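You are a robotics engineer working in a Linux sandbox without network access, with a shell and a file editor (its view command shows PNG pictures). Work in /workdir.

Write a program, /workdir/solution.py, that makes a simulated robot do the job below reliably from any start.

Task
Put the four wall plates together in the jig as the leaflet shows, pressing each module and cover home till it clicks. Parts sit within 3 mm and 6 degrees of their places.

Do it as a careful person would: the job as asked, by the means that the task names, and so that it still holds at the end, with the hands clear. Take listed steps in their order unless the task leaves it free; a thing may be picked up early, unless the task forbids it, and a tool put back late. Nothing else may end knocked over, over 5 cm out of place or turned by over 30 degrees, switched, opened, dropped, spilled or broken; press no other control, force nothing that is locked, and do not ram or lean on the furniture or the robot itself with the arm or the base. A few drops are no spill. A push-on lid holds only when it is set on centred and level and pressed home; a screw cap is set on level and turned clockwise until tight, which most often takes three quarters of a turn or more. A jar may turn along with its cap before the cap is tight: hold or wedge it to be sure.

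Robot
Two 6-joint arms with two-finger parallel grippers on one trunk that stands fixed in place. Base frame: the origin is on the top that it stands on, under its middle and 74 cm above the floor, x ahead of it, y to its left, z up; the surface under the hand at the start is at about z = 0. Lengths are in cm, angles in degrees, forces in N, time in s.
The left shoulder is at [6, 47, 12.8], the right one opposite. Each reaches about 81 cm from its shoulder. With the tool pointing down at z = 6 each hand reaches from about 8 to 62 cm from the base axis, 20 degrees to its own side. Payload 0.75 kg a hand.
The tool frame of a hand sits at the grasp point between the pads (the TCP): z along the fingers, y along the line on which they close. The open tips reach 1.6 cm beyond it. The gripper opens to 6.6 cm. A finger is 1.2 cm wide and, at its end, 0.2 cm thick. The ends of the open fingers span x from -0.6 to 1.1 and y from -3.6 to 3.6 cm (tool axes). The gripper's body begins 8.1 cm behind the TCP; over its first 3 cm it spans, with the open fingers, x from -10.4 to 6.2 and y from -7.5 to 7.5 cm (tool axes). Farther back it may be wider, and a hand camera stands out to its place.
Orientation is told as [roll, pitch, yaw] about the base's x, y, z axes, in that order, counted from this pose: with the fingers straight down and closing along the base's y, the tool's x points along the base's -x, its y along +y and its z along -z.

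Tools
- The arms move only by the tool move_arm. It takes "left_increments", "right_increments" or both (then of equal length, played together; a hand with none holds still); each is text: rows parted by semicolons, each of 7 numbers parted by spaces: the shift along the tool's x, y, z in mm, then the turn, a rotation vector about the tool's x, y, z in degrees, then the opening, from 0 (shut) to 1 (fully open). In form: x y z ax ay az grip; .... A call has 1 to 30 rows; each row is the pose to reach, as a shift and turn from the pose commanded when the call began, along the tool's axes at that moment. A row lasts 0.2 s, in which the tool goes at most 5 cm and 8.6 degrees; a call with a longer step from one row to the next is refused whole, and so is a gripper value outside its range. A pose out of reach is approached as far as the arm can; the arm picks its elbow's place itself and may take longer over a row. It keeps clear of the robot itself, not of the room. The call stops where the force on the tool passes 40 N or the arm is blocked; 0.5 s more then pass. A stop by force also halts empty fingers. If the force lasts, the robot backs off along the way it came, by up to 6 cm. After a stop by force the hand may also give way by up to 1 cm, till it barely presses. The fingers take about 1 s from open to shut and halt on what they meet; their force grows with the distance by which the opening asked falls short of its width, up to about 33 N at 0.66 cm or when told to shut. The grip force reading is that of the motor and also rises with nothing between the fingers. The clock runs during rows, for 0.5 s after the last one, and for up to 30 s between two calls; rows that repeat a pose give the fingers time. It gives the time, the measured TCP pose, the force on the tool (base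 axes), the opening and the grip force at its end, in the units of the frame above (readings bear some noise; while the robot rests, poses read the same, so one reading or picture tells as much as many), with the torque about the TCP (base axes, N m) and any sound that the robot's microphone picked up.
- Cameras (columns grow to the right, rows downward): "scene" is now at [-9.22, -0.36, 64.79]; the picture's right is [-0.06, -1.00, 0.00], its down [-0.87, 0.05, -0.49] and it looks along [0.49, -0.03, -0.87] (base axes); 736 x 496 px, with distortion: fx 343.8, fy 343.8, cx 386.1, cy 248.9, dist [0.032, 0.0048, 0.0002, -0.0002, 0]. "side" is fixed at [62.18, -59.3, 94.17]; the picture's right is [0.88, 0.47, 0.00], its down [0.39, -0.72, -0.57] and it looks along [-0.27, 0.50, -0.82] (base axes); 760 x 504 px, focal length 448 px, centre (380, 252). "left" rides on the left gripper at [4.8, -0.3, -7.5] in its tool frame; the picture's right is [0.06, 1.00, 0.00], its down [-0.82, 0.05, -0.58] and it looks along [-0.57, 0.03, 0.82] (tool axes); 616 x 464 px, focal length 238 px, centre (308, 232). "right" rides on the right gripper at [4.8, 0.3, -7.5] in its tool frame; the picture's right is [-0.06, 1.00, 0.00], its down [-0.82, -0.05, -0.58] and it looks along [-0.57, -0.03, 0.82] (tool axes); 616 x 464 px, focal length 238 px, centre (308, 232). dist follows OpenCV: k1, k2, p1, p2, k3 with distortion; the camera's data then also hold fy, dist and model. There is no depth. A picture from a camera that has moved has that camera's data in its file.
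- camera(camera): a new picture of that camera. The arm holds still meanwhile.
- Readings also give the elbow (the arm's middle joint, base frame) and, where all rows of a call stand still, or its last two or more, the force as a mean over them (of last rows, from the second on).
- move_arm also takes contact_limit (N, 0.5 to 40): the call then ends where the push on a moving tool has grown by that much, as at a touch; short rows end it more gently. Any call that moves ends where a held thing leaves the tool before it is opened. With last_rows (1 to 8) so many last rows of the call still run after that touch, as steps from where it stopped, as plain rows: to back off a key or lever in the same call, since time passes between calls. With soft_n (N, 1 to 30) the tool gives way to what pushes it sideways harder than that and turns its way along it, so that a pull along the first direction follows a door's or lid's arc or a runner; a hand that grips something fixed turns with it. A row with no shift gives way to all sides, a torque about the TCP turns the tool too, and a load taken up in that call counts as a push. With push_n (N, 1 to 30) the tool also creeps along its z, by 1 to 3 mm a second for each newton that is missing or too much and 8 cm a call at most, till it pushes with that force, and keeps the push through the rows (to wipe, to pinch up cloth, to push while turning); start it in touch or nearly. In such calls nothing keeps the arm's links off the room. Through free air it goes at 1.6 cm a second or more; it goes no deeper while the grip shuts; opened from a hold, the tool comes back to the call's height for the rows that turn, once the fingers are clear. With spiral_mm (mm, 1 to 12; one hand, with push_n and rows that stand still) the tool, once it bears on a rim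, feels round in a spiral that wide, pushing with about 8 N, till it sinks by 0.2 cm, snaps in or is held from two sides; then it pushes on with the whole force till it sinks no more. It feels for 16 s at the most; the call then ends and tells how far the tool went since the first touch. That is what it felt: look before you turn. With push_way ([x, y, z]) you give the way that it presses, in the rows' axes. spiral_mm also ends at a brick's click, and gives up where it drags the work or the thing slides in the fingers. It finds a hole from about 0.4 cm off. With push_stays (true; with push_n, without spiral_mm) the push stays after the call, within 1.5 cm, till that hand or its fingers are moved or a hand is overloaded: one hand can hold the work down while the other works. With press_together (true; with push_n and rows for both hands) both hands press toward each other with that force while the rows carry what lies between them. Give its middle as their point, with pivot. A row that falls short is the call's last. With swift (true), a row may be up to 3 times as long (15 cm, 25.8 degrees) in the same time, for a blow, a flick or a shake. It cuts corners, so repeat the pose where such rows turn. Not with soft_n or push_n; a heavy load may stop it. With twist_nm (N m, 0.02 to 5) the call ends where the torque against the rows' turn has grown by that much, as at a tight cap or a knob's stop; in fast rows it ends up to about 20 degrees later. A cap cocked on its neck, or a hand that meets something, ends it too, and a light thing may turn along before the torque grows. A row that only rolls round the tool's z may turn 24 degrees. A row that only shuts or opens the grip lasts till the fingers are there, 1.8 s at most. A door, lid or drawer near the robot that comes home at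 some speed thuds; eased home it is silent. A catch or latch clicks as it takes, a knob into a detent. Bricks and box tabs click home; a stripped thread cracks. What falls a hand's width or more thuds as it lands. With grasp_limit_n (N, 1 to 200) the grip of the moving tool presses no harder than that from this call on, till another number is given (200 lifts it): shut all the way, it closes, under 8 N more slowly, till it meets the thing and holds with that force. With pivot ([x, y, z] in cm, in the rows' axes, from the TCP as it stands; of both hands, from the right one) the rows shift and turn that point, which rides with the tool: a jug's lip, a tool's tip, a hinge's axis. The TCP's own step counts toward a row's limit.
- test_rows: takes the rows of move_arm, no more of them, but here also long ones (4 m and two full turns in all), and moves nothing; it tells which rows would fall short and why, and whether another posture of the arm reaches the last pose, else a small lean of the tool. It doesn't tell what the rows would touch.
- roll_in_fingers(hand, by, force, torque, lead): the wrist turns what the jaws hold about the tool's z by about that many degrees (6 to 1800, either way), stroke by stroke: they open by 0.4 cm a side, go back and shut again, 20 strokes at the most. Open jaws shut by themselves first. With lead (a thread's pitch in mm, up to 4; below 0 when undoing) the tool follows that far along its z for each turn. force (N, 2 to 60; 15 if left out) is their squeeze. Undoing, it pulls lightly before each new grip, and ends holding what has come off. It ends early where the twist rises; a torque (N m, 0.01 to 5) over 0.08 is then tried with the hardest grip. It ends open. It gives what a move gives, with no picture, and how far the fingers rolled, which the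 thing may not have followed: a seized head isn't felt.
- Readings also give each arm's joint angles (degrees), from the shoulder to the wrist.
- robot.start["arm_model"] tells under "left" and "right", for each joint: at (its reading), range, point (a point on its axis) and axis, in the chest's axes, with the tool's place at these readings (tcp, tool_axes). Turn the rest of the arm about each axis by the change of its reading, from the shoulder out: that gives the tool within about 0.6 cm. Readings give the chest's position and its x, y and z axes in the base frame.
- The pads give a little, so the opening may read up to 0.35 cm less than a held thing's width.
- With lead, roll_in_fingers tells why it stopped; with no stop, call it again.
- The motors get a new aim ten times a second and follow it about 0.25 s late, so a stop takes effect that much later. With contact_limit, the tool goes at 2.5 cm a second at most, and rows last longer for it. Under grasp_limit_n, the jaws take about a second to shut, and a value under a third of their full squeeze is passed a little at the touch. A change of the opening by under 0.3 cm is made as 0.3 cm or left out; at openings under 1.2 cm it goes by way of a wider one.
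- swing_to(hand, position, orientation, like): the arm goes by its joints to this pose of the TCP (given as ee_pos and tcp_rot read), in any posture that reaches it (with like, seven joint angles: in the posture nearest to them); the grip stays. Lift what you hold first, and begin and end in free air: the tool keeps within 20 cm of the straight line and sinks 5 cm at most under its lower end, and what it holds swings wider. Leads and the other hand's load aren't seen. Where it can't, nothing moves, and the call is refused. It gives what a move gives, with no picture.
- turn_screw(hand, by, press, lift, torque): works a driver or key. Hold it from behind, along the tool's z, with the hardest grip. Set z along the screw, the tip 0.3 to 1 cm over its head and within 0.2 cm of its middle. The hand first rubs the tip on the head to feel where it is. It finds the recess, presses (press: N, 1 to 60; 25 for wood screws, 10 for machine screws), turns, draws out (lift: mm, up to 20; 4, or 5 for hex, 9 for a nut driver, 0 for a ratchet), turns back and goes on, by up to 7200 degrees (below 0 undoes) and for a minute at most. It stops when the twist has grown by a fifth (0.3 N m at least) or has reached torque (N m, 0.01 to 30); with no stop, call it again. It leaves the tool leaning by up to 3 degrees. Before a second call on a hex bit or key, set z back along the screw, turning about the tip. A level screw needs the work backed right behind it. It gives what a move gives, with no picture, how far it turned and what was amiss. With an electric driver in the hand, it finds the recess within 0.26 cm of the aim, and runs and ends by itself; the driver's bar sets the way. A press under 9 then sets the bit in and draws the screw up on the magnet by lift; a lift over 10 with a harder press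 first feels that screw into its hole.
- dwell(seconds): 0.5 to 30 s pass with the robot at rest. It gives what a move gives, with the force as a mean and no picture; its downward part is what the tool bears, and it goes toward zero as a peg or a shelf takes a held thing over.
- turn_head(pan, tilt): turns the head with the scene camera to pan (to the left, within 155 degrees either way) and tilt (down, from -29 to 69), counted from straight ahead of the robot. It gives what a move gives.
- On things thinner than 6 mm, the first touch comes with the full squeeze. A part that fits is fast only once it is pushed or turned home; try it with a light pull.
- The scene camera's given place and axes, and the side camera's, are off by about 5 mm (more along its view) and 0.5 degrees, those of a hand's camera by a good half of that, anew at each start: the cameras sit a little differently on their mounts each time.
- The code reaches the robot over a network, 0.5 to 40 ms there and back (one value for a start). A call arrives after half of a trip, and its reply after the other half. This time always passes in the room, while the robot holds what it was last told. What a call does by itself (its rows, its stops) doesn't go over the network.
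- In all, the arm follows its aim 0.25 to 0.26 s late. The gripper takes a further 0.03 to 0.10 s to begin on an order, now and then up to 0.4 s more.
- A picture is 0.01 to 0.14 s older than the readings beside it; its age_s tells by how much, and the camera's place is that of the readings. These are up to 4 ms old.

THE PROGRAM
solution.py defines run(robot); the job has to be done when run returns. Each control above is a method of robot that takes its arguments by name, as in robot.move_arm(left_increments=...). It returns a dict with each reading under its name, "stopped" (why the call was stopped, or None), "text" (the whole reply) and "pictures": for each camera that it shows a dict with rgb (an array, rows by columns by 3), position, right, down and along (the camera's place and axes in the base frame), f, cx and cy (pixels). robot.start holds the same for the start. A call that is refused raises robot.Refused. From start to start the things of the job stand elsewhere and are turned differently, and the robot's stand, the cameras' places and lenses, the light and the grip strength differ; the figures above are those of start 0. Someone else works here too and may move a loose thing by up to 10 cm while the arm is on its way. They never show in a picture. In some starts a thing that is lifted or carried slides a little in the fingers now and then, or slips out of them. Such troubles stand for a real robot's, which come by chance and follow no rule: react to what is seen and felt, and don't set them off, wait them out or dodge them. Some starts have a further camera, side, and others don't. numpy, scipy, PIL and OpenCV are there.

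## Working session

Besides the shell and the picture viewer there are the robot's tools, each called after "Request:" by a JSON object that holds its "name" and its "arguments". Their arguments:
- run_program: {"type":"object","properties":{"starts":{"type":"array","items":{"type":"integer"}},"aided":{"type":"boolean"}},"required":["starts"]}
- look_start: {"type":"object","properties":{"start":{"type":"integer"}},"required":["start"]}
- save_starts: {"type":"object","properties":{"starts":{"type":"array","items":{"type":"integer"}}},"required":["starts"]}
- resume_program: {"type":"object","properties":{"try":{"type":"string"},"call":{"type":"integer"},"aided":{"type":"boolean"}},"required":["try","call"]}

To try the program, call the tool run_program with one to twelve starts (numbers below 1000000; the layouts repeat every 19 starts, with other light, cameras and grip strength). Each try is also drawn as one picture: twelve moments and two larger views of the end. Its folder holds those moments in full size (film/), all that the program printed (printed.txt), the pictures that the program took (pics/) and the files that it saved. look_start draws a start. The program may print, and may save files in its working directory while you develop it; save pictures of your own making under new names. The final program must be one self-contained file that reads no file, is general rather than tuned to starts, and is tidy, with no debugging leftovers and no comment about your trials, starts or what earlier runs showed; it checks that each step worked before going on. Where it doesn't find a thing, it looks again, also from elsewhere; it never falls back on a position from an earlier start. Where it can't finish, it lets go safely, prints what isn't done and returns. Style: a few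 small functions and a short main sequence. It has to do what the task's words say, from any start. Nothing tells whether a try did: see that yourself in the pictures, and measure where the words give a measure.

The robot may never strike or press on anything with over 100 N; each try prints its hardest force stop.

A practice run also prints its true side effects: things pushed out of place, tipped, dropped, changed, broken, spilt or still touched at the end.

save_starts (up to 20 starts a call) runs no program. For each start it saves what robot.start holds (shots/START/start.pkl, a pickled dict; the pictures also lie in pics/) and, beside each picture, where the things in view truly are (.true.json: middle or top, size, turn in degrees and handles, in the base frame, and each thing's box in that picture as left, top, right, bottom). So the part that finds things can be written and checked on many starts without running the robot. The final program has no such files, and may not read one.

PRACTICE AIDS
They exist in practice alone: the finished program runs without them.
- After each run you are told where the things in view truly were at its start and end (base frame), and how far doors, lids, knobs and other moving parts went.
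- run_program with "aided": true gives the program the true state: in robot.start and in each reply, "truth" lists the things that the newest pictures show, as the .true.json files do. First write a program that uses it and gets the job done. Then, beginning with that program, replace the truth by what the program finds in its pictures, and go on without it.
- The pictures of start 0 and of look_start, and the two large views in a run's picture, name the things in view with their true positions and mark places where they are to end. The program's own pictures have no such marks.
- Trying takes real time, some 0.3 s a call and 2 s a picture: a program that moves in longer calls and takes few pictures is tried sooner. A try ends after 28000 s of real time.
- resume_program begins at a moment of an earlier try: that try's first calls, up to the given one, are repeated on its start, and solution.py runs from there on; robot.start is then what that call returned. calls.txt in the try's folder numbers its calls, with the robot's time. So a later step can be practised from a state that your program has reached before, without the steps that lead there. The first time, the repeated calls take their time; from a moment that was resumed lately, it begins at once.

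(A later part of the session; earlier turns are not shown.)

```bash
cd /workdir && cat src/a_geo.py src/b_shapes.py
```

```text
"""Puts four wall plates together in the jig. Lengths are in cm, angles in degrees, poses are 4 x 4 matrices."""
import itertools
from collections import Counter
from functools import cached_property
from itertools import product

import cv2
import numpy as np
from scipy.optimize import least_squares
from scipy.spatial.transform import Rotation

# What the leaflet shows, from left to right: frame, modules from far to near, cover.
PLATES = [('grey', ('switch', 'bell', 'switch'), 'white'),
          ('orange', ('dimmer', 'socket', 'dimmer'), 'green'),
          ('teal', ('socket', 'switch', 'socket'), 'blue'),
          ('purple', ('switch', 'socket', 'switch'), 'pink')]


# ---------------------------------------------------------------- poses

def pose(x=0., y=0., z=0., rx=0., ry=0., rz=0.):
    """A shift and a rotation vector as a matrix."""
    T = np.eye(4)
    T[:3, :3] = cv2.Rodrigues(np.radians([rx, ry, rz]).astype(float))[0]
    T[:3, 3] = x, y, z
    return T


def unpose(T):
    return np.r_[T[:3, 3], Rotation.from_matrix(T[:3, :3]).as_rotvec(degrees=True)]


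def frame(position, axes):
    T = np.eye(4)
    T[:3, :3], T[:3, 3] = axes, position
    return T


def inv(T):
    return frame(-T[:3, :3].T @ T[:3, 3], T[:3, :3].T)


def apply(T, points):
    return points @ T[:3, :3].T + T[:3, 3]


def norm(v):
    return np.linalg.norm(v, axis=-1)


def gap(A, B):
    """Shift and turn that lead from pose A to pose B, in base axes."""
    return np.r_[B[:3, 3] - A[:3, 3], unpose(B @ inv(A))[3:]]


def heading(v):
    return np.degrees(np.arctan2(v[1], v[0]))


def wrap(angle, period=360):
    return (angle + period / 2) % period - period / 2


def grid(reach, step, axes=((1, 0, 0), (0, 1, 0))):
    """Shifts that fill a disc."""
    ticks = np.arange(-int(reach / step), int(reach / step) + 1) * step
    spots = np.array(list(product(ticks, ticks)))
    return spots[norm(spots) <= reach + 1e-6] @ np.array(axes, float)


def raised(T, height):
    return pose(z=height) @ T


DOWN = pose(ry=180)
HALF_TURN = pose(rz=180)


# ---------------------------------------------------------------- arm geometry

SIDE = {'left': 1, 'right': -1}
LOW = np.array([-100, -95, 5, -105, 12, -164])
HIGH = np.array([100, 66, 172, 105, 119, 164])
WAIST_LIMIT = 75.5      # toward the trunk
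UPPER_ARM, FOREARM, HAND = np.array([5.955, 0, 30]), 30, 19.97


def shoulder(hand):
    return np.array([6, 47 * SIDE[hand], 12.8])


def spin(axis, angle):
    c, s = np.cos(np.radians(angle)), np.sin(np.radians(angle))
    return np.array([[c, 0, s], [0, 1, 0], [-s, 0, c]] if axis == 'y' else [[c, -s, 0], [s, c, 0], [0, 0, 1]])


def chain(hand, q):
    """The tool's pose, and a point and the axis of each joint."""
    waist = spin('z', q[0])
    elbow = shoulder(hand) + waist @ spin('y', q[1]) @ UPPER_ARM
    fore = waist @ spin('y', q[1] + q[2])
    wrist = elbow + FOREARM * fore[:, 2]
    rolled = fore @ spin('z', q[3])
    tool = rolled @ spin('y', q[4]) @ spin('z', q[5])
    return (frame(wrist + HAND * tool[:, 2], tool), np.array([shoulder(hand)] * 2 + [elbow] + [wrist] * 3),
            np.array([waist[:, 2], waist[:, 1], waist[:, 1], fore[:, 2], rolled[:, 1], tool[:, 2]]))


def forward(hand, q):
    return chain(hand, q)[0]


def wrist_of(hand, T):
    """The wrist's place from the shoulder, for one tool pose or many."""
    return T[..., :3, 3] - HAND * T[..., :3, 2] - shoulder(hand)


def inverse(hand, T):
    """Joint angles for one tool pose or many, with the elbow up; beyond its reach the arm is stretched."""
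    wrist = wrist_of(hand, T)
    upper, lean = norm(UPPER_ARM), np.arctan2(UPPER_ARM[0], UPPER_ARM[2])
    cosine = np.clip((norm(wrist) ** 2 - upper ** 2 - FOREARM ** 2) / (2 * upper * FOREARM), -1, 1)
    bend, waist = np.arccos(cosine), np.arctan2(wrist[..., 1], wrist[..., 0])
    rise = np.arctan2(norm(wrist[..., :2]), wrist[..., 2]) - np.arctan2(FOREARM * np.sin(bend), upper + FOREARM * cosine)
    cw, sw, cp, sp = np.cos(waist), np.sin(waist), np.cos(rise + bend), np.sin(rise + bend)
    fore = np.stack([cw * cp, sw * cp, -sp, -sw, cw, 0 * cw, cw * sp, sw * sp, cp], -1).reshape(*cw.shape, 3, 3)
    M = fore @ T[..., :3, :3]
    return np.degrees(np.stack([waist, rise - lean, bend + lean, np.arctan2(M[..., 1, 2], M[..., 0, 2]),
                                np.arccos(np.clip(M[..., 2, 2], -1, 1)), np.arctan2(M[..., 2, 1], -M[..., 2, 0])], -1))


def strain(arm, T, spare=0):
    """How awkward tool poses are for an arm: 0 when easy, infinite when it can't take them or rise from them."""
    q, wrist = inverse(arm.hand, T) - arm.offsets, wrist_of(arm.hand, T)
    stretch, inward = norm(wrist + [0, 0, 1] * np.maximum(0, 7.5 - T[..., 2:3, 3])), -SIDE[arm.hand] * q[..., 0]
    pitch, roll, bend = np.radians([q[..., 1] + q[..., 2], q[..., 3], q[..., 4]])
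    outward, aside = np.sin(pitch) * np.cos(bend) + np.cos(pitch) * np.sin(bend) * np.cos(roll), np.sin(bend) * np.sin(roll)
    from_foot = [np.hypot(norm(wrist[..., :2]) + k * outward, k * aside) - 2 * spare for k in (0, HAND / 2, HAND)]
    possible = ((q > LOW + 3 * spare) & (q < HIGH - 3 * spare)).all(-1) & (stretch < 59.9 - .6 * spare) & \
        (inward < WAIST_LIMIT - 1.5 * spare) & (from_foot[0] > 15) & (from_foot[1] > 18.6) & (from_foot[2] > 12.5 + 3 * spare)
    cost = .4 * np.maximum(0, stretch - 57) + np.maximum(0, 20.5 - from_foot[1]) + .3 * np.maximum(0, inward - 73) + \
        .04 * np.maximum(0, 25 - q[..., 4]) + abs(q[..., 3]) / 200
    return np.where(possible, cost, np.inf)


def weight_torques(hand, q, push=0):
    """What the links' weights load each joint with, in N m, while the fingertips push down with so many N."""
    T, points, axes = chain(hand, q)
    links = [(.8, (points[0] + points[2]) / 2, 2), (.75, (points[2] + points[3]) / 2, 3),
             (.15, points[3] + 5 * T[:3, 2], 5), (.6, T[:3, 3] - T[:3, :3] @ [1, 0, 10], 6),
             (-push / 9.81, T[:3, 3] + 1.6 * T[:3, 2], 6)]
    torques = np.zeros(6)
    for mass, middle, joints in links:
        lever = middle - points[:joints]
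        torques[:joints] += .0981 * mass * (axes[:joints, 1] * lever[:, 0] - axes[:joints, 0] * lever[:, 1])
    return torques


# ---------------------------------------------------------------- shapes of the things

JIG_TOP, POCKET_PITCH, SLOT_PITCH = 2.4, 8.5, 2.3
FLANGE = 1.2          # height of a frame's flange above its bottom
MODULE_BODY, MODULE_TOP = 2.1, 3.05


def box(length, width, z0, z1, x=0., y=0.):
    return [[x - length / 2, y - width / 2, z0], [x + length / 2, y + width / 2, z1]]


def ring(length, width, inner_length, inner_width, z0, z1, y=0.):
    return [b for s in (-1, 1) for b in (
        box((length - inner_length) / 2, inner_width, z0, z1, s * (length + inner_length) / 4, y),
        box(length, (width - inner_width) / 2, z0, z1, 0, y + s * (width + inner_width) / 4))]


def outline(length, width, z, x=0., y=0.):
    corners = [[x + a * length / 2, y + b * width / 2, z] for a, b in ((-1, -1), (1, -1), (1, 1), (-1, 1))]
    return [[corners[i - 1], corners[i]] for i in range(4)]


def posts(length, width, z0, z1, y=0.):
    return [[a, b] for (a, _), (b, _) in zip(outline(length, width, z0, 0, y), outline(length, width, z1, 0, y))]


def circle(radius, count, T):
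    corners = [apply(T @ pose(rz=360 * (i + .5) / count), np.array([radius / np.cos(np.pi / count), 0, 0])) for i in range(count)]
    return [[corners[i - 1], corners[i]] for i in range(count)]


def wire(length, width, z0, z1):
    return outline(length, width, z0) + outline(length, width, z1) + posts(length, width, z0, z1)


def crosses(points, eye, boxes):
    """Whether a box lies between each point and the eye."""
    ray = (eye - points)[:, None] + 1e-9
    a, b = (boxes[:, 0] + .02 - points[:, None]) / ray, (boxes[:, 1] - .02 - points[:, None]) / ray
    enter, leave = np.minimum(a, b).max(2), np.maximum(a, b).min(2)
    return ((enter < leave) & (leave > 0) & (enter < 1)).any(1)


def depth_in(points, boxes):
    """How deep each point lies in a set of boxes; below zero, how far outside."""
    beyond = np.maximum(boxes[:, 0] - points[..., None, :], points[..., None, :] - boxes[:, 1])
    return -(norm(np.maximum(beyond, 0)) + np.minimum(beyond.max(-1), 0)).min(-1)


def face_samples(block, spacing):
    """Rows of point, normal and area that cover a box."""
    size, rows = block[1] - block[0], []
    counts = np.maximum(1, np.round(size / spacing)).astype(int)
    for axis, end in product(range(3), range(2)):
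        ticks = [[end] if i == axis else (np.arange(n) + .5) / n for i, n in enumerate(counts)]
        points = block[0] + size * np.stack(np.meshgrid(*ticks), -1).reshape(-1, 3)
        facing = [*np.eye(3)[axis] * (2 * end - 1), np.delete(size / counts, axis).prod()]
        rows.append(np.c_[points, np.tile(facing, (len(points), 1))])
    return np.concatenate(rows)


class Shape:
    """Painted boxes, with points on their edges and faces to look for in pictures."""

    def __init__(self, kind, painted, lines, spacing, marks=()):
        self.kind, self.painted, self.lines, self.marks = kind, painted, lines, list(marks)
        self.boxes = np.array([b for _, blocks in painted for b in blocks], float)
        self.bounds = np.array([self.boxes[:, 0].min(0), self.boxes[:, 1].max(0)])
        self.middle = self.bounds.mean(0)
        self.corners = np.array([c for b in self.boxes for c in product(*b.T)])
        runs = [(a, b, max(1, round(norm(b - a) / spacing))) for a, b in np.array([*lines, *marks], float)]
        self.coarse = sum(n for _, _, n in runs[:len(lines)])
        self.edge = np.array([a + (b - a) * (i + .5) / n for a, b, n in runs for i in range(n)])
        self.along = np.array([(b - a) / norm(b - a) for a, b, n in runs for _ in range(n)])
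        rows = np.array([[*row, PAINTS.index(paint)] for paint, blocks in painted if paint
                         for b in np.array(blocks, float) for row in face_samples(b, 2 * spacing)]).reshape(-1, 8)
        rows = rows[depth_in(rows[:, :3] + .01 * rows[:, 3:6], self.boxes) < 0]
        self.skin, self.normal, self.area, self.paint = rows[:, :3], rows[:, 3:6], rows[:, 6], rows[:, 7].astype(int)
        self.cloud = np.concatenate([face_samples(b, .13)[:, :3] for b in self.boxes])


def frame_shape(paint):
    bars = [s * SLOT_PITCH / 2 for s in (-1, 1)]
    blocks = ring(9.8, 5.2, 6.62, 3.9, FLANGE, 2) + ring(7.2, 4.5, 6.62, 3.9, 0, FLANGE)
    lines = wire(9.8, 5.2, FLANGE, 2) + outline(6.62, 3.9, 2) + outline(6.62, 3.9, 0) + outline(7.2, 4.5, 0)
    lines += [line for x in bars for line in outline(.28, 3.9, 1.9, x)[::2]]
    return Shape('frame', [(paint, blocks + [box(.28, 3.9, 0, 1.9, x) for x in bars])], lines, .4)


def module_shape(paint, marks, control=None, size=(.1, .1, .01)):
    painted = [('body', [box(1.82, 3.73, 0, MODULE_BODY)]), (paint, [box(2.18, 4.18, MODULE_BODY, MODULE_TOP)]),
               (control, [box(*size[:2], MODULE_TOP, MODULE_TOP + size[2])])]
    lines = wire(2.18, 4.18, MODULE_BODY, MODULE_TOP) + outline(1.82, 3.73, 0) + posts(1.82, 3.73, 0, MODULE_BODY)
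    contacts = [line for x, y in product((-.92, .92), repeat=2) for line in circle(.18, 4, pose(x, y, .9, ry=90))]
    return Shape('module', painted, lines, .25, contacts + marks)


def cover_shape(paint):
    blocks = ring(10.93, 5.95, 7.02, 4.35, .75, 1.2) + ring(10.93, 5.95, 10.1, 5.45, 0, .75)
    return Shape('cover', [(paint, blocks)], wire(10.93, 5.95, 0, 1.2) + outline(7.02, 4.35, 1.2), .4)


def slot_of(row):
    """A module's place in its frame; rows count from the far side."""
    return np.array([(1 - row) * SLOT_PITCH, 0, 2 - MODULE_BODY])


def plate_shape(pocket, rows):
    """A frame with the modules of so many rows in it."""
    name, modules, _ = PLATES[pocket]
    parts = [(SHAPES[name], 0)] + [(SHAPES[modules[row]], slot_of(row)) for row in range(rows)]
    painted = [(paint, np.add(blocks, shift)) for shape, shift in parts for paint, blocks in shape.painted]
    return Shape('plate', painted, [np.add(line, shift) for shape, shift in parts for line in shape.lines + shape.marks], .25)


def jig_shape():
    pockets = [(1.5 - i) * POCKET_PITCH for i in range(4)]
    blocks = [b for y in pockets for b in ring(14, POCKET_PITCH, 7.32, 4.63, 0, JIG_TOP, y)]
    lines = outline(14, 4 * POCKET_PITCH, JIG_TOP) + posts(14, 4 * POCKET_PITCH, 0, JIG_TOP)
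    return Shape('jig', [(None, blocks)], lines + [e for y in pockets for e in outline(7.32, 4.63, JIG_TOP, 0, y)], .5)


def bench_shape():
    """The jig with its two tabs and the four rails beside it."""
    jig, rails = jig_shape(), [box(1.1, 20.7, 0, 1.2, x, -34.1) for x in (-2.7, 5.7, 12.3, 20.7)]
    tabs = [box(2.4, 2, 0, .6, 0, s * 18) for s in (-1, 1)]
    lines = [np.array(e) + [x, -34.1, 0] for x in (-2.7, 5.7, 12.3, 20.7) for e in wire(1.1, 20.7, 0, 1.2)]
    return Shape('bench', [(None, [*jig.boxes, *rails, *tabs])], jig.lines + lines, .5)


# Brightness and two hue measures of each paint against the table's wood: on a lit top, and on a side.
COLOURS = {'grey': ((-.1, -.085, -.155), (-.7, -.06, -.12)), 'orange': ((-.23, .33, .29), (-.75, .34, .15)),
           'teal': ((-.3, -.54, -.135), (-.85, -.33, -.1)), 'purple': ((-.24, .09, -.49), (-.75, .05, -.37)),
           'white': ((.25, -.07, -.125), (-.07, -.03, -.07)), 'green': ((-.14, -.29, .135), (-.5, -.2, .12)),
           'blue': ((-.11, -.355, -.38), (-.4, -.25, -.32)), 'pink': ((-.08, .2, -.12), (-.4, .2, -.07)),
           'red': ((-.38, .59, -.065), (-.6, .42, -.03)), 'yellow': ((-.08, .055, .48), (-.48, .11, .39)),
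           'black': ((-.68, -.055, -.145), (-.75, -.01, -.06)), 'body': ((-.34, -.07, -.155), (-.7, -.015, -.06))}
WOODS = [((0, .005, .01), (.15, .025, .04)), ((-.05, .045, .14), (.15, .03, .05)), ((-.55, .04, .07), (.3, .045, .09))]
PAINTS = list(COLOURS)
SHAPES = {'switch': module_shape('white', outline(1.64, 3.34, 3.38), 'white', (1.6, 3.3, .33)),
          'socket': module_shape('black', [line for y in (-1.07, 0, 1.07) for line in circle(.37, 8, pose(0, y, MODULE_TOP))]),
          'bell': module_shape('red', circle(.65, 14, pose(z=3.38)), 'white', (1.2, 1.2, .33)),
          'dimmer': module_shape('yellow', circle(.74, 16, pose(z=4)), 'yellow', (1.3, 1.3, .95)),
          **{plate[0]: frame_shape(plate[0]) for plate in PLATES}, **{plate[2]: cover_shape(plate[2]) for plate in PLATES},
          'jig': jig_shape(), 'bench': bench_shape()}
```

```bash
cd /workdir && cat src/c_view.py src/d_hand.py
```

```text
# ---------------------------------------------------------------- pictures

def sample(image, pixels):
    found = cv2.remap(image, pixels.astype(np.float32), None, cv2.INTER_LINEAR, borderMode=cv2.BORDER_REPLICATE)
    return found.reshape(*pixels.shape[:2], -1)


class View:
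    """A picture without distortion, the camera's pose, and which pixels are free of the robot."""

    def __init__(self, picture, T, near=False):
        self.picture, self.T, self.near, self.f = picture, T, near, picture['f']
        self.centre = np.array([picture['cx'], picture['cy']]) - .5
        rgb = np.asarray(picture['rgb'])
        if 'dist' in picture:
            lens = lambda fy: np.array([[self.f, 0, self.centre[0]], [0, fy, self.centre[1]], [0, 0, 1]])
            rgb = cv2.undistort(rgb, lens(picture.get('fy', self.f)), np.array(picture['dist'], float), None, lens(self.f))
        self.rgb = rgb
        self.image = cv2.GaussianBlur(rgb.astype(np.float32), (0, 0), .7)
        self.free = np.pad(np.ones(np.array(rgb.shape[:2]) - 8, np.uint8), 4)
        self.ridges = {}

    def pixels(self, points):
        seen = apply(inv(self.T), points)
        return self.f * seen[..., :2] / np.maximum(seen[..., 2:], .5) + self.centre

    def ground(self, pixels, z):
        """Where the rays through these pixels meet a level plane."""
        rays = np.concatenate([pixels - self.centre, np.full(pixels.shape[:-1] + (1,), self.f)], -1) @ self.T[:3, :3].T
        return self.T[:3, 3] + rays * (z - self.T[2, 3]) / np.minimum(rays[..., 2:], -1e-3)

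    def index(self, pixels):
        rows, columns = self.free.shape
        return np.clip(pixels[..., 1] + .5, 0, rows - 1).astype(np.int32) * columns + \
            np.clip(pixels[..., 0] + .5, 0, columns - 1).astype(np.int32)

    def shows(self, points):
        return self.free.ravel()[self.index(self.pixels(points))] > 0

    def silhouette(self, bodies, grow=0):
        """The pixels that convex bodies, given by their corners, cover."""
        mask = np.zeros_like(self.free)
        for corners in bodies:
            cv2.fillConvexPoly(mask, cv2.convexHull(np.round(self.pixels(corners)).astype(np.int32)), 1)
        return cv2.dilate(mask, np.ones((2 * grow + 1,) * 2, np.uint8)) > 0

    @cached_property
    def colours(self):
        """Each pixel's brightness and two hue measures, as logarithms relative to the table's wood."""
        logs = np.log(self.image + 8)
        colours = logs @ np.array([[1 / 3, 1, 0], [1 / 3, -1, 1], [1 / 3, 0, -1]], np.float32)
        rows, columns = self.free.shape
        spots = self.ground(np.stack(np.meshgrid(np.arange(4, columns, 8), np.arange(4, rows, 8)), -1), 0)
        coarse, free = colours[4::8, 4::8], self.free[4::8, 4::8] > 0
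        table = free & (abs(spots[..., 0] - 28) < 24) & (abs(spots[..., 1]) < 60)
        beside_jig = table & ((abs(spots[..., 0] - 29) > 11) | (abs(spots[..., 1]) > 24))
        wood = np.median(coarse[next((m for m in (beside_jig, table) if m.sum() > 150), free)], 0)
        weight = ((norm((coarse - wood)[..., 1:]) < .06) & table & (coarse[..., 0] > wood[0] - .45)).astype(np.float32)
        blur = lambda a: cv2.GaussianBlur(a, (0, 0), 5)
        local = wood + blur((coarse - wood) * weight[..., None]) / (blur(weight)[..., None] + .01)
        return colours - cv2.resize(local, (columns, rows))

    @cached_property
    def paint_maps(self):
        """For each paint, lit and on a side, from 1 where a pixel has that paint to -1 where it has not."""
        colours = self.colours.reshape(-1, 3)

        def density(mean, spread):
            distance = np.square(colours - np.float32(mean)) @ np.float32(1 / np.square(spread))
            return np.float32(1 / np.prod(spread)) / np.square(np.square(1 + distance / 6))

        other, maps = sum(density(*wood) for wood in WOODS) / 2 + 12, []
        for top, side in COLOURS.values():
            spread = .025 + .15 * abs(np.array(top[1:]) - [-.07, -.14])
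            glare = density(.6 * np.array(top) + .4 * np.array(COLOURS['white'][0]), [.13, *.7 * spread])
            lit, dim = density(top, [.13, *spread]) + .25 * glare, density(side, [.25, *1.6 * spread])
            if self.near:       # the hand throws its shadow
                maps += [lit + dim + density(np.add(top, (-.35, 0, 0)), [.22, *1.3 * spread])] * 2
            else:
                maps += [lit, dim + .15 * lit]
        return np.array([(m - other) / (m + other) * self.free.ravel() for m in maps])

    def explain(self, shape, T):
        """Takes the pixels that this thing accounts for out of the search for others."""
        covered = self.silhouette(apply(T, shape.corners).reshape(-1, 8, 3), 1).ravel()
        own = self.paint_maps[[2 * p + k for p in set(shape.paint) for k in (0, 1)]][:, covered].max(0) > -.5
        at = np.flatnonzero(covered)[own]
        self.paint_maps[:, at] = np.minimum(self.paint_maps[:, at], -.3)

    def ridge_maps(self, width):
        """For eight directions, how near each pixel is to an edge that faces that way."""
        if width not in self.ridges:
            light = self.image.mean(2, keepdims=True) + 40
            gx, gy = (cv2.Sobel(self.image, -1, *order) / 8 / light for order in ((1, 0), (0, 1)))
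            xx, xy, yy = (gx * gx).sum(2), (gx * gy).sum(2), (gy * gy).sum(2)
            maps = [np.maximum((xx - yy) * np.cos(t) + 2 * xy * np.sin(t), 0) / (xx + yy + .025 ** 2)
                    for t in np.arange(8, dtype=np.float32) * np.float32(np.pi / 4)]
            kernel = np.ones((width, width), np.uint8)
            self.ridges[width] = np.array([cv2.GaussianBlur(cv2.dilate(m * m * self.free, kernel), (0, 0), width / 2.5)
                                           for m in maps]).reshape(8, -1)
        return self.ridges[width]

    def edges_of(self, shape, T, cover=()):
        """The shape's edge points that face the camera, with their pixels and normals in the picture."""
        count = None if self.near else shape.coarse
        points, along = apply(T, shape.edge[:count]), shape.along[:count] @ T[:3, :3].T
        keep = self.unhidden(points, [(shape, T), *cover])
        points, pixels = points[keep], self.pixels(points[keep])
        run = self.pixels(points + .05 * along[keep]) - pixels
        return points, pixels, run[:, ::-1] * [1, -1] / (norm(run)[:, None] + 1e-9)

    def unhidden(self, points, things):
        keep = apply(inv(self.T), points)[:, 2] > 1
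        for shape, T in things:
            keep &= ~crosses(apply(inv(T), points), (inv(T) @ self.T)[:3, 3], shape.boxes)
        return keep

    def skin_of(self, shape, T, cover=()):
        """The shape's face points in sight, with their paints and the solid angles that they fill."""
        points = apply(T, shape.skin)
        to_eye = self.T[:3, 3] - points
        normals = shape.normal @ T[:3, :3].T
        area = shape.area * (normals * to_eye).sum(1) / norm(to_eye) ** 3
        keep = area > 0
        keep[keep] = self.unhidden(points[keep], [(shape, T), *cover])
        return points[keep], (2 * shape.paint + (normals[:, 2] < .85))[keep], area[keep]

    def nearest_edges(self, pixels, normals, reach):
        """Distance along each normal to the likeliest edge, and how far that edge can be trusted."""
        steps = np.arange(-reach - 1, reach + 1.01, .5)
        line = pixels[:, None] + steps[:, None] * normals[:, None]
        profile = sum(sample(self.image, line + k * normals[:, None, ::-1] * [1, -1]) for k in (-1.5, 0, 1.5)) / 3
        slope = norm(profile[:, 2:] - profile[:, :-2]) / (profile.mean((1, 2))[:, None] + 40)
        before, at, after, steps = slope[:, :-2], slope[:, 1:-1], slope[:, 2:], steps[2:-2]
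        merit = (at >= before) * (at > after) * np.minimum(at, .15) * np.exp(-(steps / reach) ** 2)
        best = np.arange(len(pixels)), merit.argmax(1)
        a, b, c = before[best], at[best], after[best]
        offset = steps[best[1]] + np.clip(.25 * (a - c) / np.minimum(a - 2 * b + c, -1e-9), -.5, .5)
        return offset, np.clip((b - .015) / .04, 0, 1) * (merit[best] > 0)


def refine(view, shape, T, slack, reaches=(4, 3, 2, 2), cover=(), axes=np.eye(3), pivot=None):
    """Fits the shape's edges to the picture, within the slack (three shifts, three turns) along the axes.
    Returns the pose and the share of the edges in sight that were met."""
    middle = shape.middle if pivot is None else apply(inv(T), pivot)
    start, pivot, x, met = T, frame(apply(T, middle), axes), np.zeros(6), 0.
    prior = np.diag(1 / np.square(slack))
    for reach in reaches:
        points, pixels, normals = view.edges_of(shape, T, cover)
        keep = view.shows(points)
        if keep.sum() < 12:
            return T, 0.
        points, pixels, normals = points[keep], pixels[keep], normals[keep]
        offset, trust = view.nearest_edges(pixels, normals, reach)
        pull = np.c_[normals * view.f, -(normals * (pixels - view.centre)).sum(1)] / apply(inv(view.T), points)[:, 2:]
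        pull = pull @ view.T[:3, :3].T
        J = np.c_[pull @ axes, np.radians(np.cross(points - apply(T, middle), pull)) @ axes]
        step = np.zeros(6)
        for _ in range(5):
            weight = trust / (1 + (4 * (offset - J @ step) / reach) ** 2) * min(1, 60 / len(points)) * (2 / reach) ** 2
            step = np.linalg.solve(J.T @ (J * weight[:, None]) + prior, J.T @ (weight * offset) - prior @ x)
        x += step
        T = pivot @ pose(*x) @ inv(pivot) @ start
        met = np.mean(trust / (1 + (offset - J @ step) ** 4))
    return T, met


def search(view, shape, poses, shifts, count, width=3, cover=()):
    """Tries each pose with each shift against the picture's edges and colours. Returns the best few."""
    ridges, to_camera, found = view.ridge_maps(width), inv(view.T), []
    moves = (shifts @ view.T[:3, :3]).astype(np.float32)[:, None]

    def look_up(points):
        seen = apply(to_camera, points).astype(np.float32) + moves
        return view.index(seen[..., :2] * (np.float32(view.f) / np.maximum(seen[..., 2:], .5)) + view.centre.astype(np.float32))

    for T in poses:
        points, _, normals = (a[::2] for a in view.edges_of(shape, T, cover))
        at = look_up(points)
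        facing = np.round(heading(normals.T) / 22.5).astype(int) % 8
        score = ridges[facing, at].sum(1) / (view.free.ravel()[at].sum(1) + .15 * len(points) + 1)
        if len(shape.skin):
            points, paint, area = view.skin_of(shape, T, cover)
            score = score + view.paint_maps[paint, look_up(points)] @ area / (area.sum() + 1e-9)
        found.append((score.max(), pose(*shifts[score.argmax()]) @ T))
    return [T for _, T in sorted(found, key=lambda f: -f[0])[:count]]


def best_fit(view, shape, guesses, slack, reaches=(4, 3, 2, 2), cover=(), axes=np.eye(3), doubt=lambda T: 0):
    """Refines each guess. Returns the best pose, counting the doubt about each, and its grade:
    up to 1 for the edges that it meets, and up to 1 for the colours that it accounts for."""
    poses, grades = zip(*(refine(view, shape, T, slack, reaches, cover, axes) for T in guesses))
    if len(shape.skin):
        skins = [view.skin_of(shape, T, cover) for T in poses]
        matches = [view.paint_maps[paint, view.index(view.pixels(points))] @ area for points, paint, area in skins]
        areas = np.array([area.sum() for _, _, area in skins]) + 1e-9
        best = np.argmax(grades + matches / areas.max() - [doubt(T) for T in poses])
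        return poses[best], grades[best] + matches[best] / areas[best]
    return poses[np.argmax(grades)], max(grades)


# ---------------------------------------------------------------- the hands

FINGER = np.array([[.8, 0, 1.6], [-.11, 0, 1.6], [.8, .14, 1.6], [-2.21, .61, -3.89], [1.5, 1.79, -1.93],
                   [-2.9, .8, -5.7], [2.3, 1.2, -5.2], [2.3, 2.9, -5.2], [-2.9, 2.9, -5.7]])
TIP = np.array([.35, 0, 1.6])


def fingers(width):
    return [(FINGER + [0, width / 2, 0]) * [1, side, 1] for side in (1, -1)]


def nominal_mount(hand):
    along = np.array([-.574, .0347 * SIDE[hand], .8181])
    down = np.cross(along, [.0605 * SIDE[hand], .9982, 0])
    along, down = along / norm(along), down / norm(down)
    return frame([4.72, -.3 * SIDE[hand], -7.38], np.array([np.cross(down, along), down, along]).T)


def find_mount(picture, hand, width):
    """The camera's true place on the hand, from where it sees the fingers."""
    view = View(picture, nominal_mount(hand))
    view.image = np.minimum(view.image, .6 * np.median(view.image))
    lines = [[f[a], f[b]] for f in fingers(width) for a, b in ((0, 1), (1, 3), (2, 4))]
    shape = Shape('fingers', [(None, [box(.01, .01, -.01, .01)])], lines, .12)
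    tries = [pose(*view.T[:3, 2] * d) for d in np.arange(-1.05, 1.1, .15)]
    guesses = search(view, shape, tries, grid(.8, .04, view.T[:3, :2].T), 3)
    T, met = max((refine(view, shape, T, [.2] * 6, pivot=view.T[:3, 3]) for T in guesses), key=lambda f: f[1])
    return inv(T) @ view.T, met


class Setback(Exception):
    """A step did not go as it should."""


class Arm:
    """One arm: knows how its readings err, and moves so as to make up for the joints' sag and friction."""
    USUAL_OFFSETS, OFFSET_SPREAD = np.array([0, -.3, .6, 0, 0, 0]), np.array([1.3, .6, .5, 3.2, 1.4, 2.4])
    FLEX = np.array([0, .02, -.15, .3, .3, 0])

    def __init__(self, cell, hand):
        self.cell, self.hand = cell, hand
        self.offsets, self.mount = self.USUAL_OFFSETS, nominal_mount(hand)
        self.command, self.adrift, self.grip = self.read, False, 1.
        self.held, self.grasp = None, None
        self.home = pose(26, 48 * SIDE[hand], 32) @ DOWN

    @property
    def read(self):
        turn = Rotation.from_euler('xyz', self.cell.reading[self.hand + '_tcp_rot'], degrees=True).as_matrix()
        return frame(self.cell.reading[self.hand + '_ee_pos'], turn) @ DOWN

    @property
    def width(self):
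        return self.cell.reading[self.hand + '_width']

    @property
    def joints(self):
        return inverse(self.hand, self.read)

    @property
    def tool(self):
        """Where the tool truly is."""
        return forward(self.hand, self.joints + self.bias(self.joints))

    def miss(self, T):
        """The way from the fingertips to where they would be at this pose."""
        return apply(T, TIP) - apply(self.tool, TIP)

    def bias(self, q):
        return self.offsets + self.FLEX * weight_torques(self.hand, q)

    def joints_for(self, T):
        q = inverse(self.hand, T)
        return q - self.bias(q)

    def aim(self, q, way, push=0):
        """The command that brings the joints to rest at these readings, moving this way (-1 to 1) and pushing so."""
        load = weight_torques(self.hand, q, push)
        sag = np.array([0, .12, -.16, 0, 0, 0]) + np.array([0, .152, .217, .8, 1, 0]) * load
        return forward(self.hand, q - sag + way * np.array([.23, .2 + .08 * abs(load[1]), .51, .18, .14, .38]))

    def rows(self, poses):
        steps = [unpose(inv(self.command) @ T) * [10, 10, 10, 1, 1, 1] for T in poses]
        return {self.hand + '_increments': ';'.join(' '.join(f'{v:.3f}' for v in [*s, self.grip]) for s in steps)}

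    def send(self, poses, **options):
        """Plays commanded poses, putting in more where a step would be too long. Returns why it stopped, if it did."""
        fine, last = [], self.command
        for T in poses:
            step = unpose(inv(last) @ T)
            count = int(max(norm(step[:3]) / 4.7, norm(step[3:]) / 8.2)) + 1
            fine += [last @ pose(*step * (i + 1) / count) for i in range(count)]
            last = T
        for chunk in np.array_split(fine, (len(fine) + 19) // 20):
            reply = self.cell.call('move_arm', **self.rows(chunk), **options)
            self.command = self.read if reply['stopped'] else chunk[-1]
            self.adrift |= bool(reply['stopped']) or 'out of reach' in reply['text']
            if reply['stopped']:
                return reply['stopped']

    def follow(self, poses, push=0):
        """Goes through true poses, first taking up the joints' slack."""
        path = [self.joints] + [self.joints_for(T) for T in poses]
        way = np.clip((path[:4][-1] - path[0]) / .1, -1, 1)
        aims = [self.aim(path[0], way)] * (push == 0)
        for before, q in zip(path, path[1:]):
            way = np.clip(way + (q - before) / .1, -1, 1)
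            aims.append(self.aim(q, way, push))
        return self.send(aims + aims[-1:])

    def slide(self, T, step=1.5):
        """Goes straight to a true pose, by so many cm a row."""
        start = self.tool
        way = unpose(inv(start) @ T)
        count = int(max(norm(way[:3]) / step, norm(way[3:]) / (4 * step))) + 1
        return self.follow([start @ pose(*way * (i + 1) / count) for i in range(count)])

    def servo(self, T, within, tries=4):
        """Goes to a true pose and corrects until the fingertips are this near to their place."""
        for _ in range(tries):
            if norm(self.miss(T) * [1, 1, .5]) < within and norm(gap(self.tool, T)[3:]) < 1.2:
                return
            if self.slide(T):
                raise Setback('the hand was stopped')

    def swing(self, T):
        """Goes to a true pose by an absolute order, which also makes the commanded pose known again."""
        q = self.joints_for(T)
        T = self.aim(q, np.clip((q - self.joints) / .1, -1, 1))
        like = np.insert(q * ([-1, 1, 1, -1, 1, -1] if self.hand == 'left' else 1), 2, 0)
        turn = Rotation.from_matrix((T @ DOWN)[:3, :3]).as_euler('xyz', degrees=True)
        reply = self.cell.call('swing_to', hand=self.hand, position=T[:3, 3].tolist(), orientation=turn.tolist(), like=like.tolist())
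        self.command, self.adrift = (self.read, True) if reply['stopped'] else (T, False)

    def route(self, T, terrain):
        """Poses on a straight way to a true pose that keep off the robot itself and rise over all that lies between."""
        start, ends = self.tool, inverse(self.hand, np.array([self.tool, T]))
        count = int(max(norm(T[:3, 3] - start[:3, 3]) / 4, norm((ends[1] - ends[0]) * [0, 1, 1, 1, 1, 1]) / 7,
                        norm(gap(start, T)[3:]) / 7)) + 2
        poses = np.array([forward(self.hand, q) for q in np.linspace(*ends, count)])
        poses[:, :3, 3] = np.linspace(start[:3, 3], T[:3, 3], count)
        leeway = 2 * np.minimum(np.arange(count), np.arange(count)[::-1])
        middles = (wrist_of(self.hand, poses) + HAND / 2 * poses[:, :3, 2])[:, :2]
        poses[:, :2, 3] += (np.clip(22 - norm(middles), 0, leeway) / norm(middles))[:, None] * middles
        x, y, _ = wrist_of(self.hand, poses).T
        poses[:, 0, 3] += np.clip(-SIDE[self.hand] * y / np.tan(np.radians(WAIST_LIMIT - 4)) - x, 0, leeway)
        points = [finger_points(self.width), HAND_POINTS] + ([apply(inv(self.grasp), self.held.shape.skin)] if self.held else [])
        lack = np.maximum(0, 1.8 - terrain.above(spread(poses, np.concatenate(points)), 1.6))
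        poses[:, 2, 3] += [max(lack[k] - 1.5 * max(0, abs(k - i) - 1) for k in range(count)) for i in range(count)]
        return [*poses, T]

    def travel(self, T):
        if self.follow(self.route(T, self.cell.terrain())):
            raise Setback('the arm was stopped on its way')
        if self.adrift or norm(self.miss(T)) > .45:
            self.swing(T)

    def meets_itself(self, poses):
        """Asks the robot whether its own body is in the way of these true poses."""
        poses = [forward(self.hand, self.joints_for(T)) for T in poses[::-1 - len(poses) // 30][::-1]]
        return 'body' in self.cell.call('test_rows', **self.rows(poses))['text']

    def set_width(self, width, **options):
        self.grip = float(np.clip(width / 6.6, 0, 1))
        return self.send([self.command] * 2, **options)

    def look(self):
        picture, tool = self.cell.picture(self.hand), self.tool
        view = View(picture, tool @ self.mount, near=True)
        view.free[view.silhouette([apply(tool, f) for f in fingers(self.width)], 3)] = 0
        return view
```

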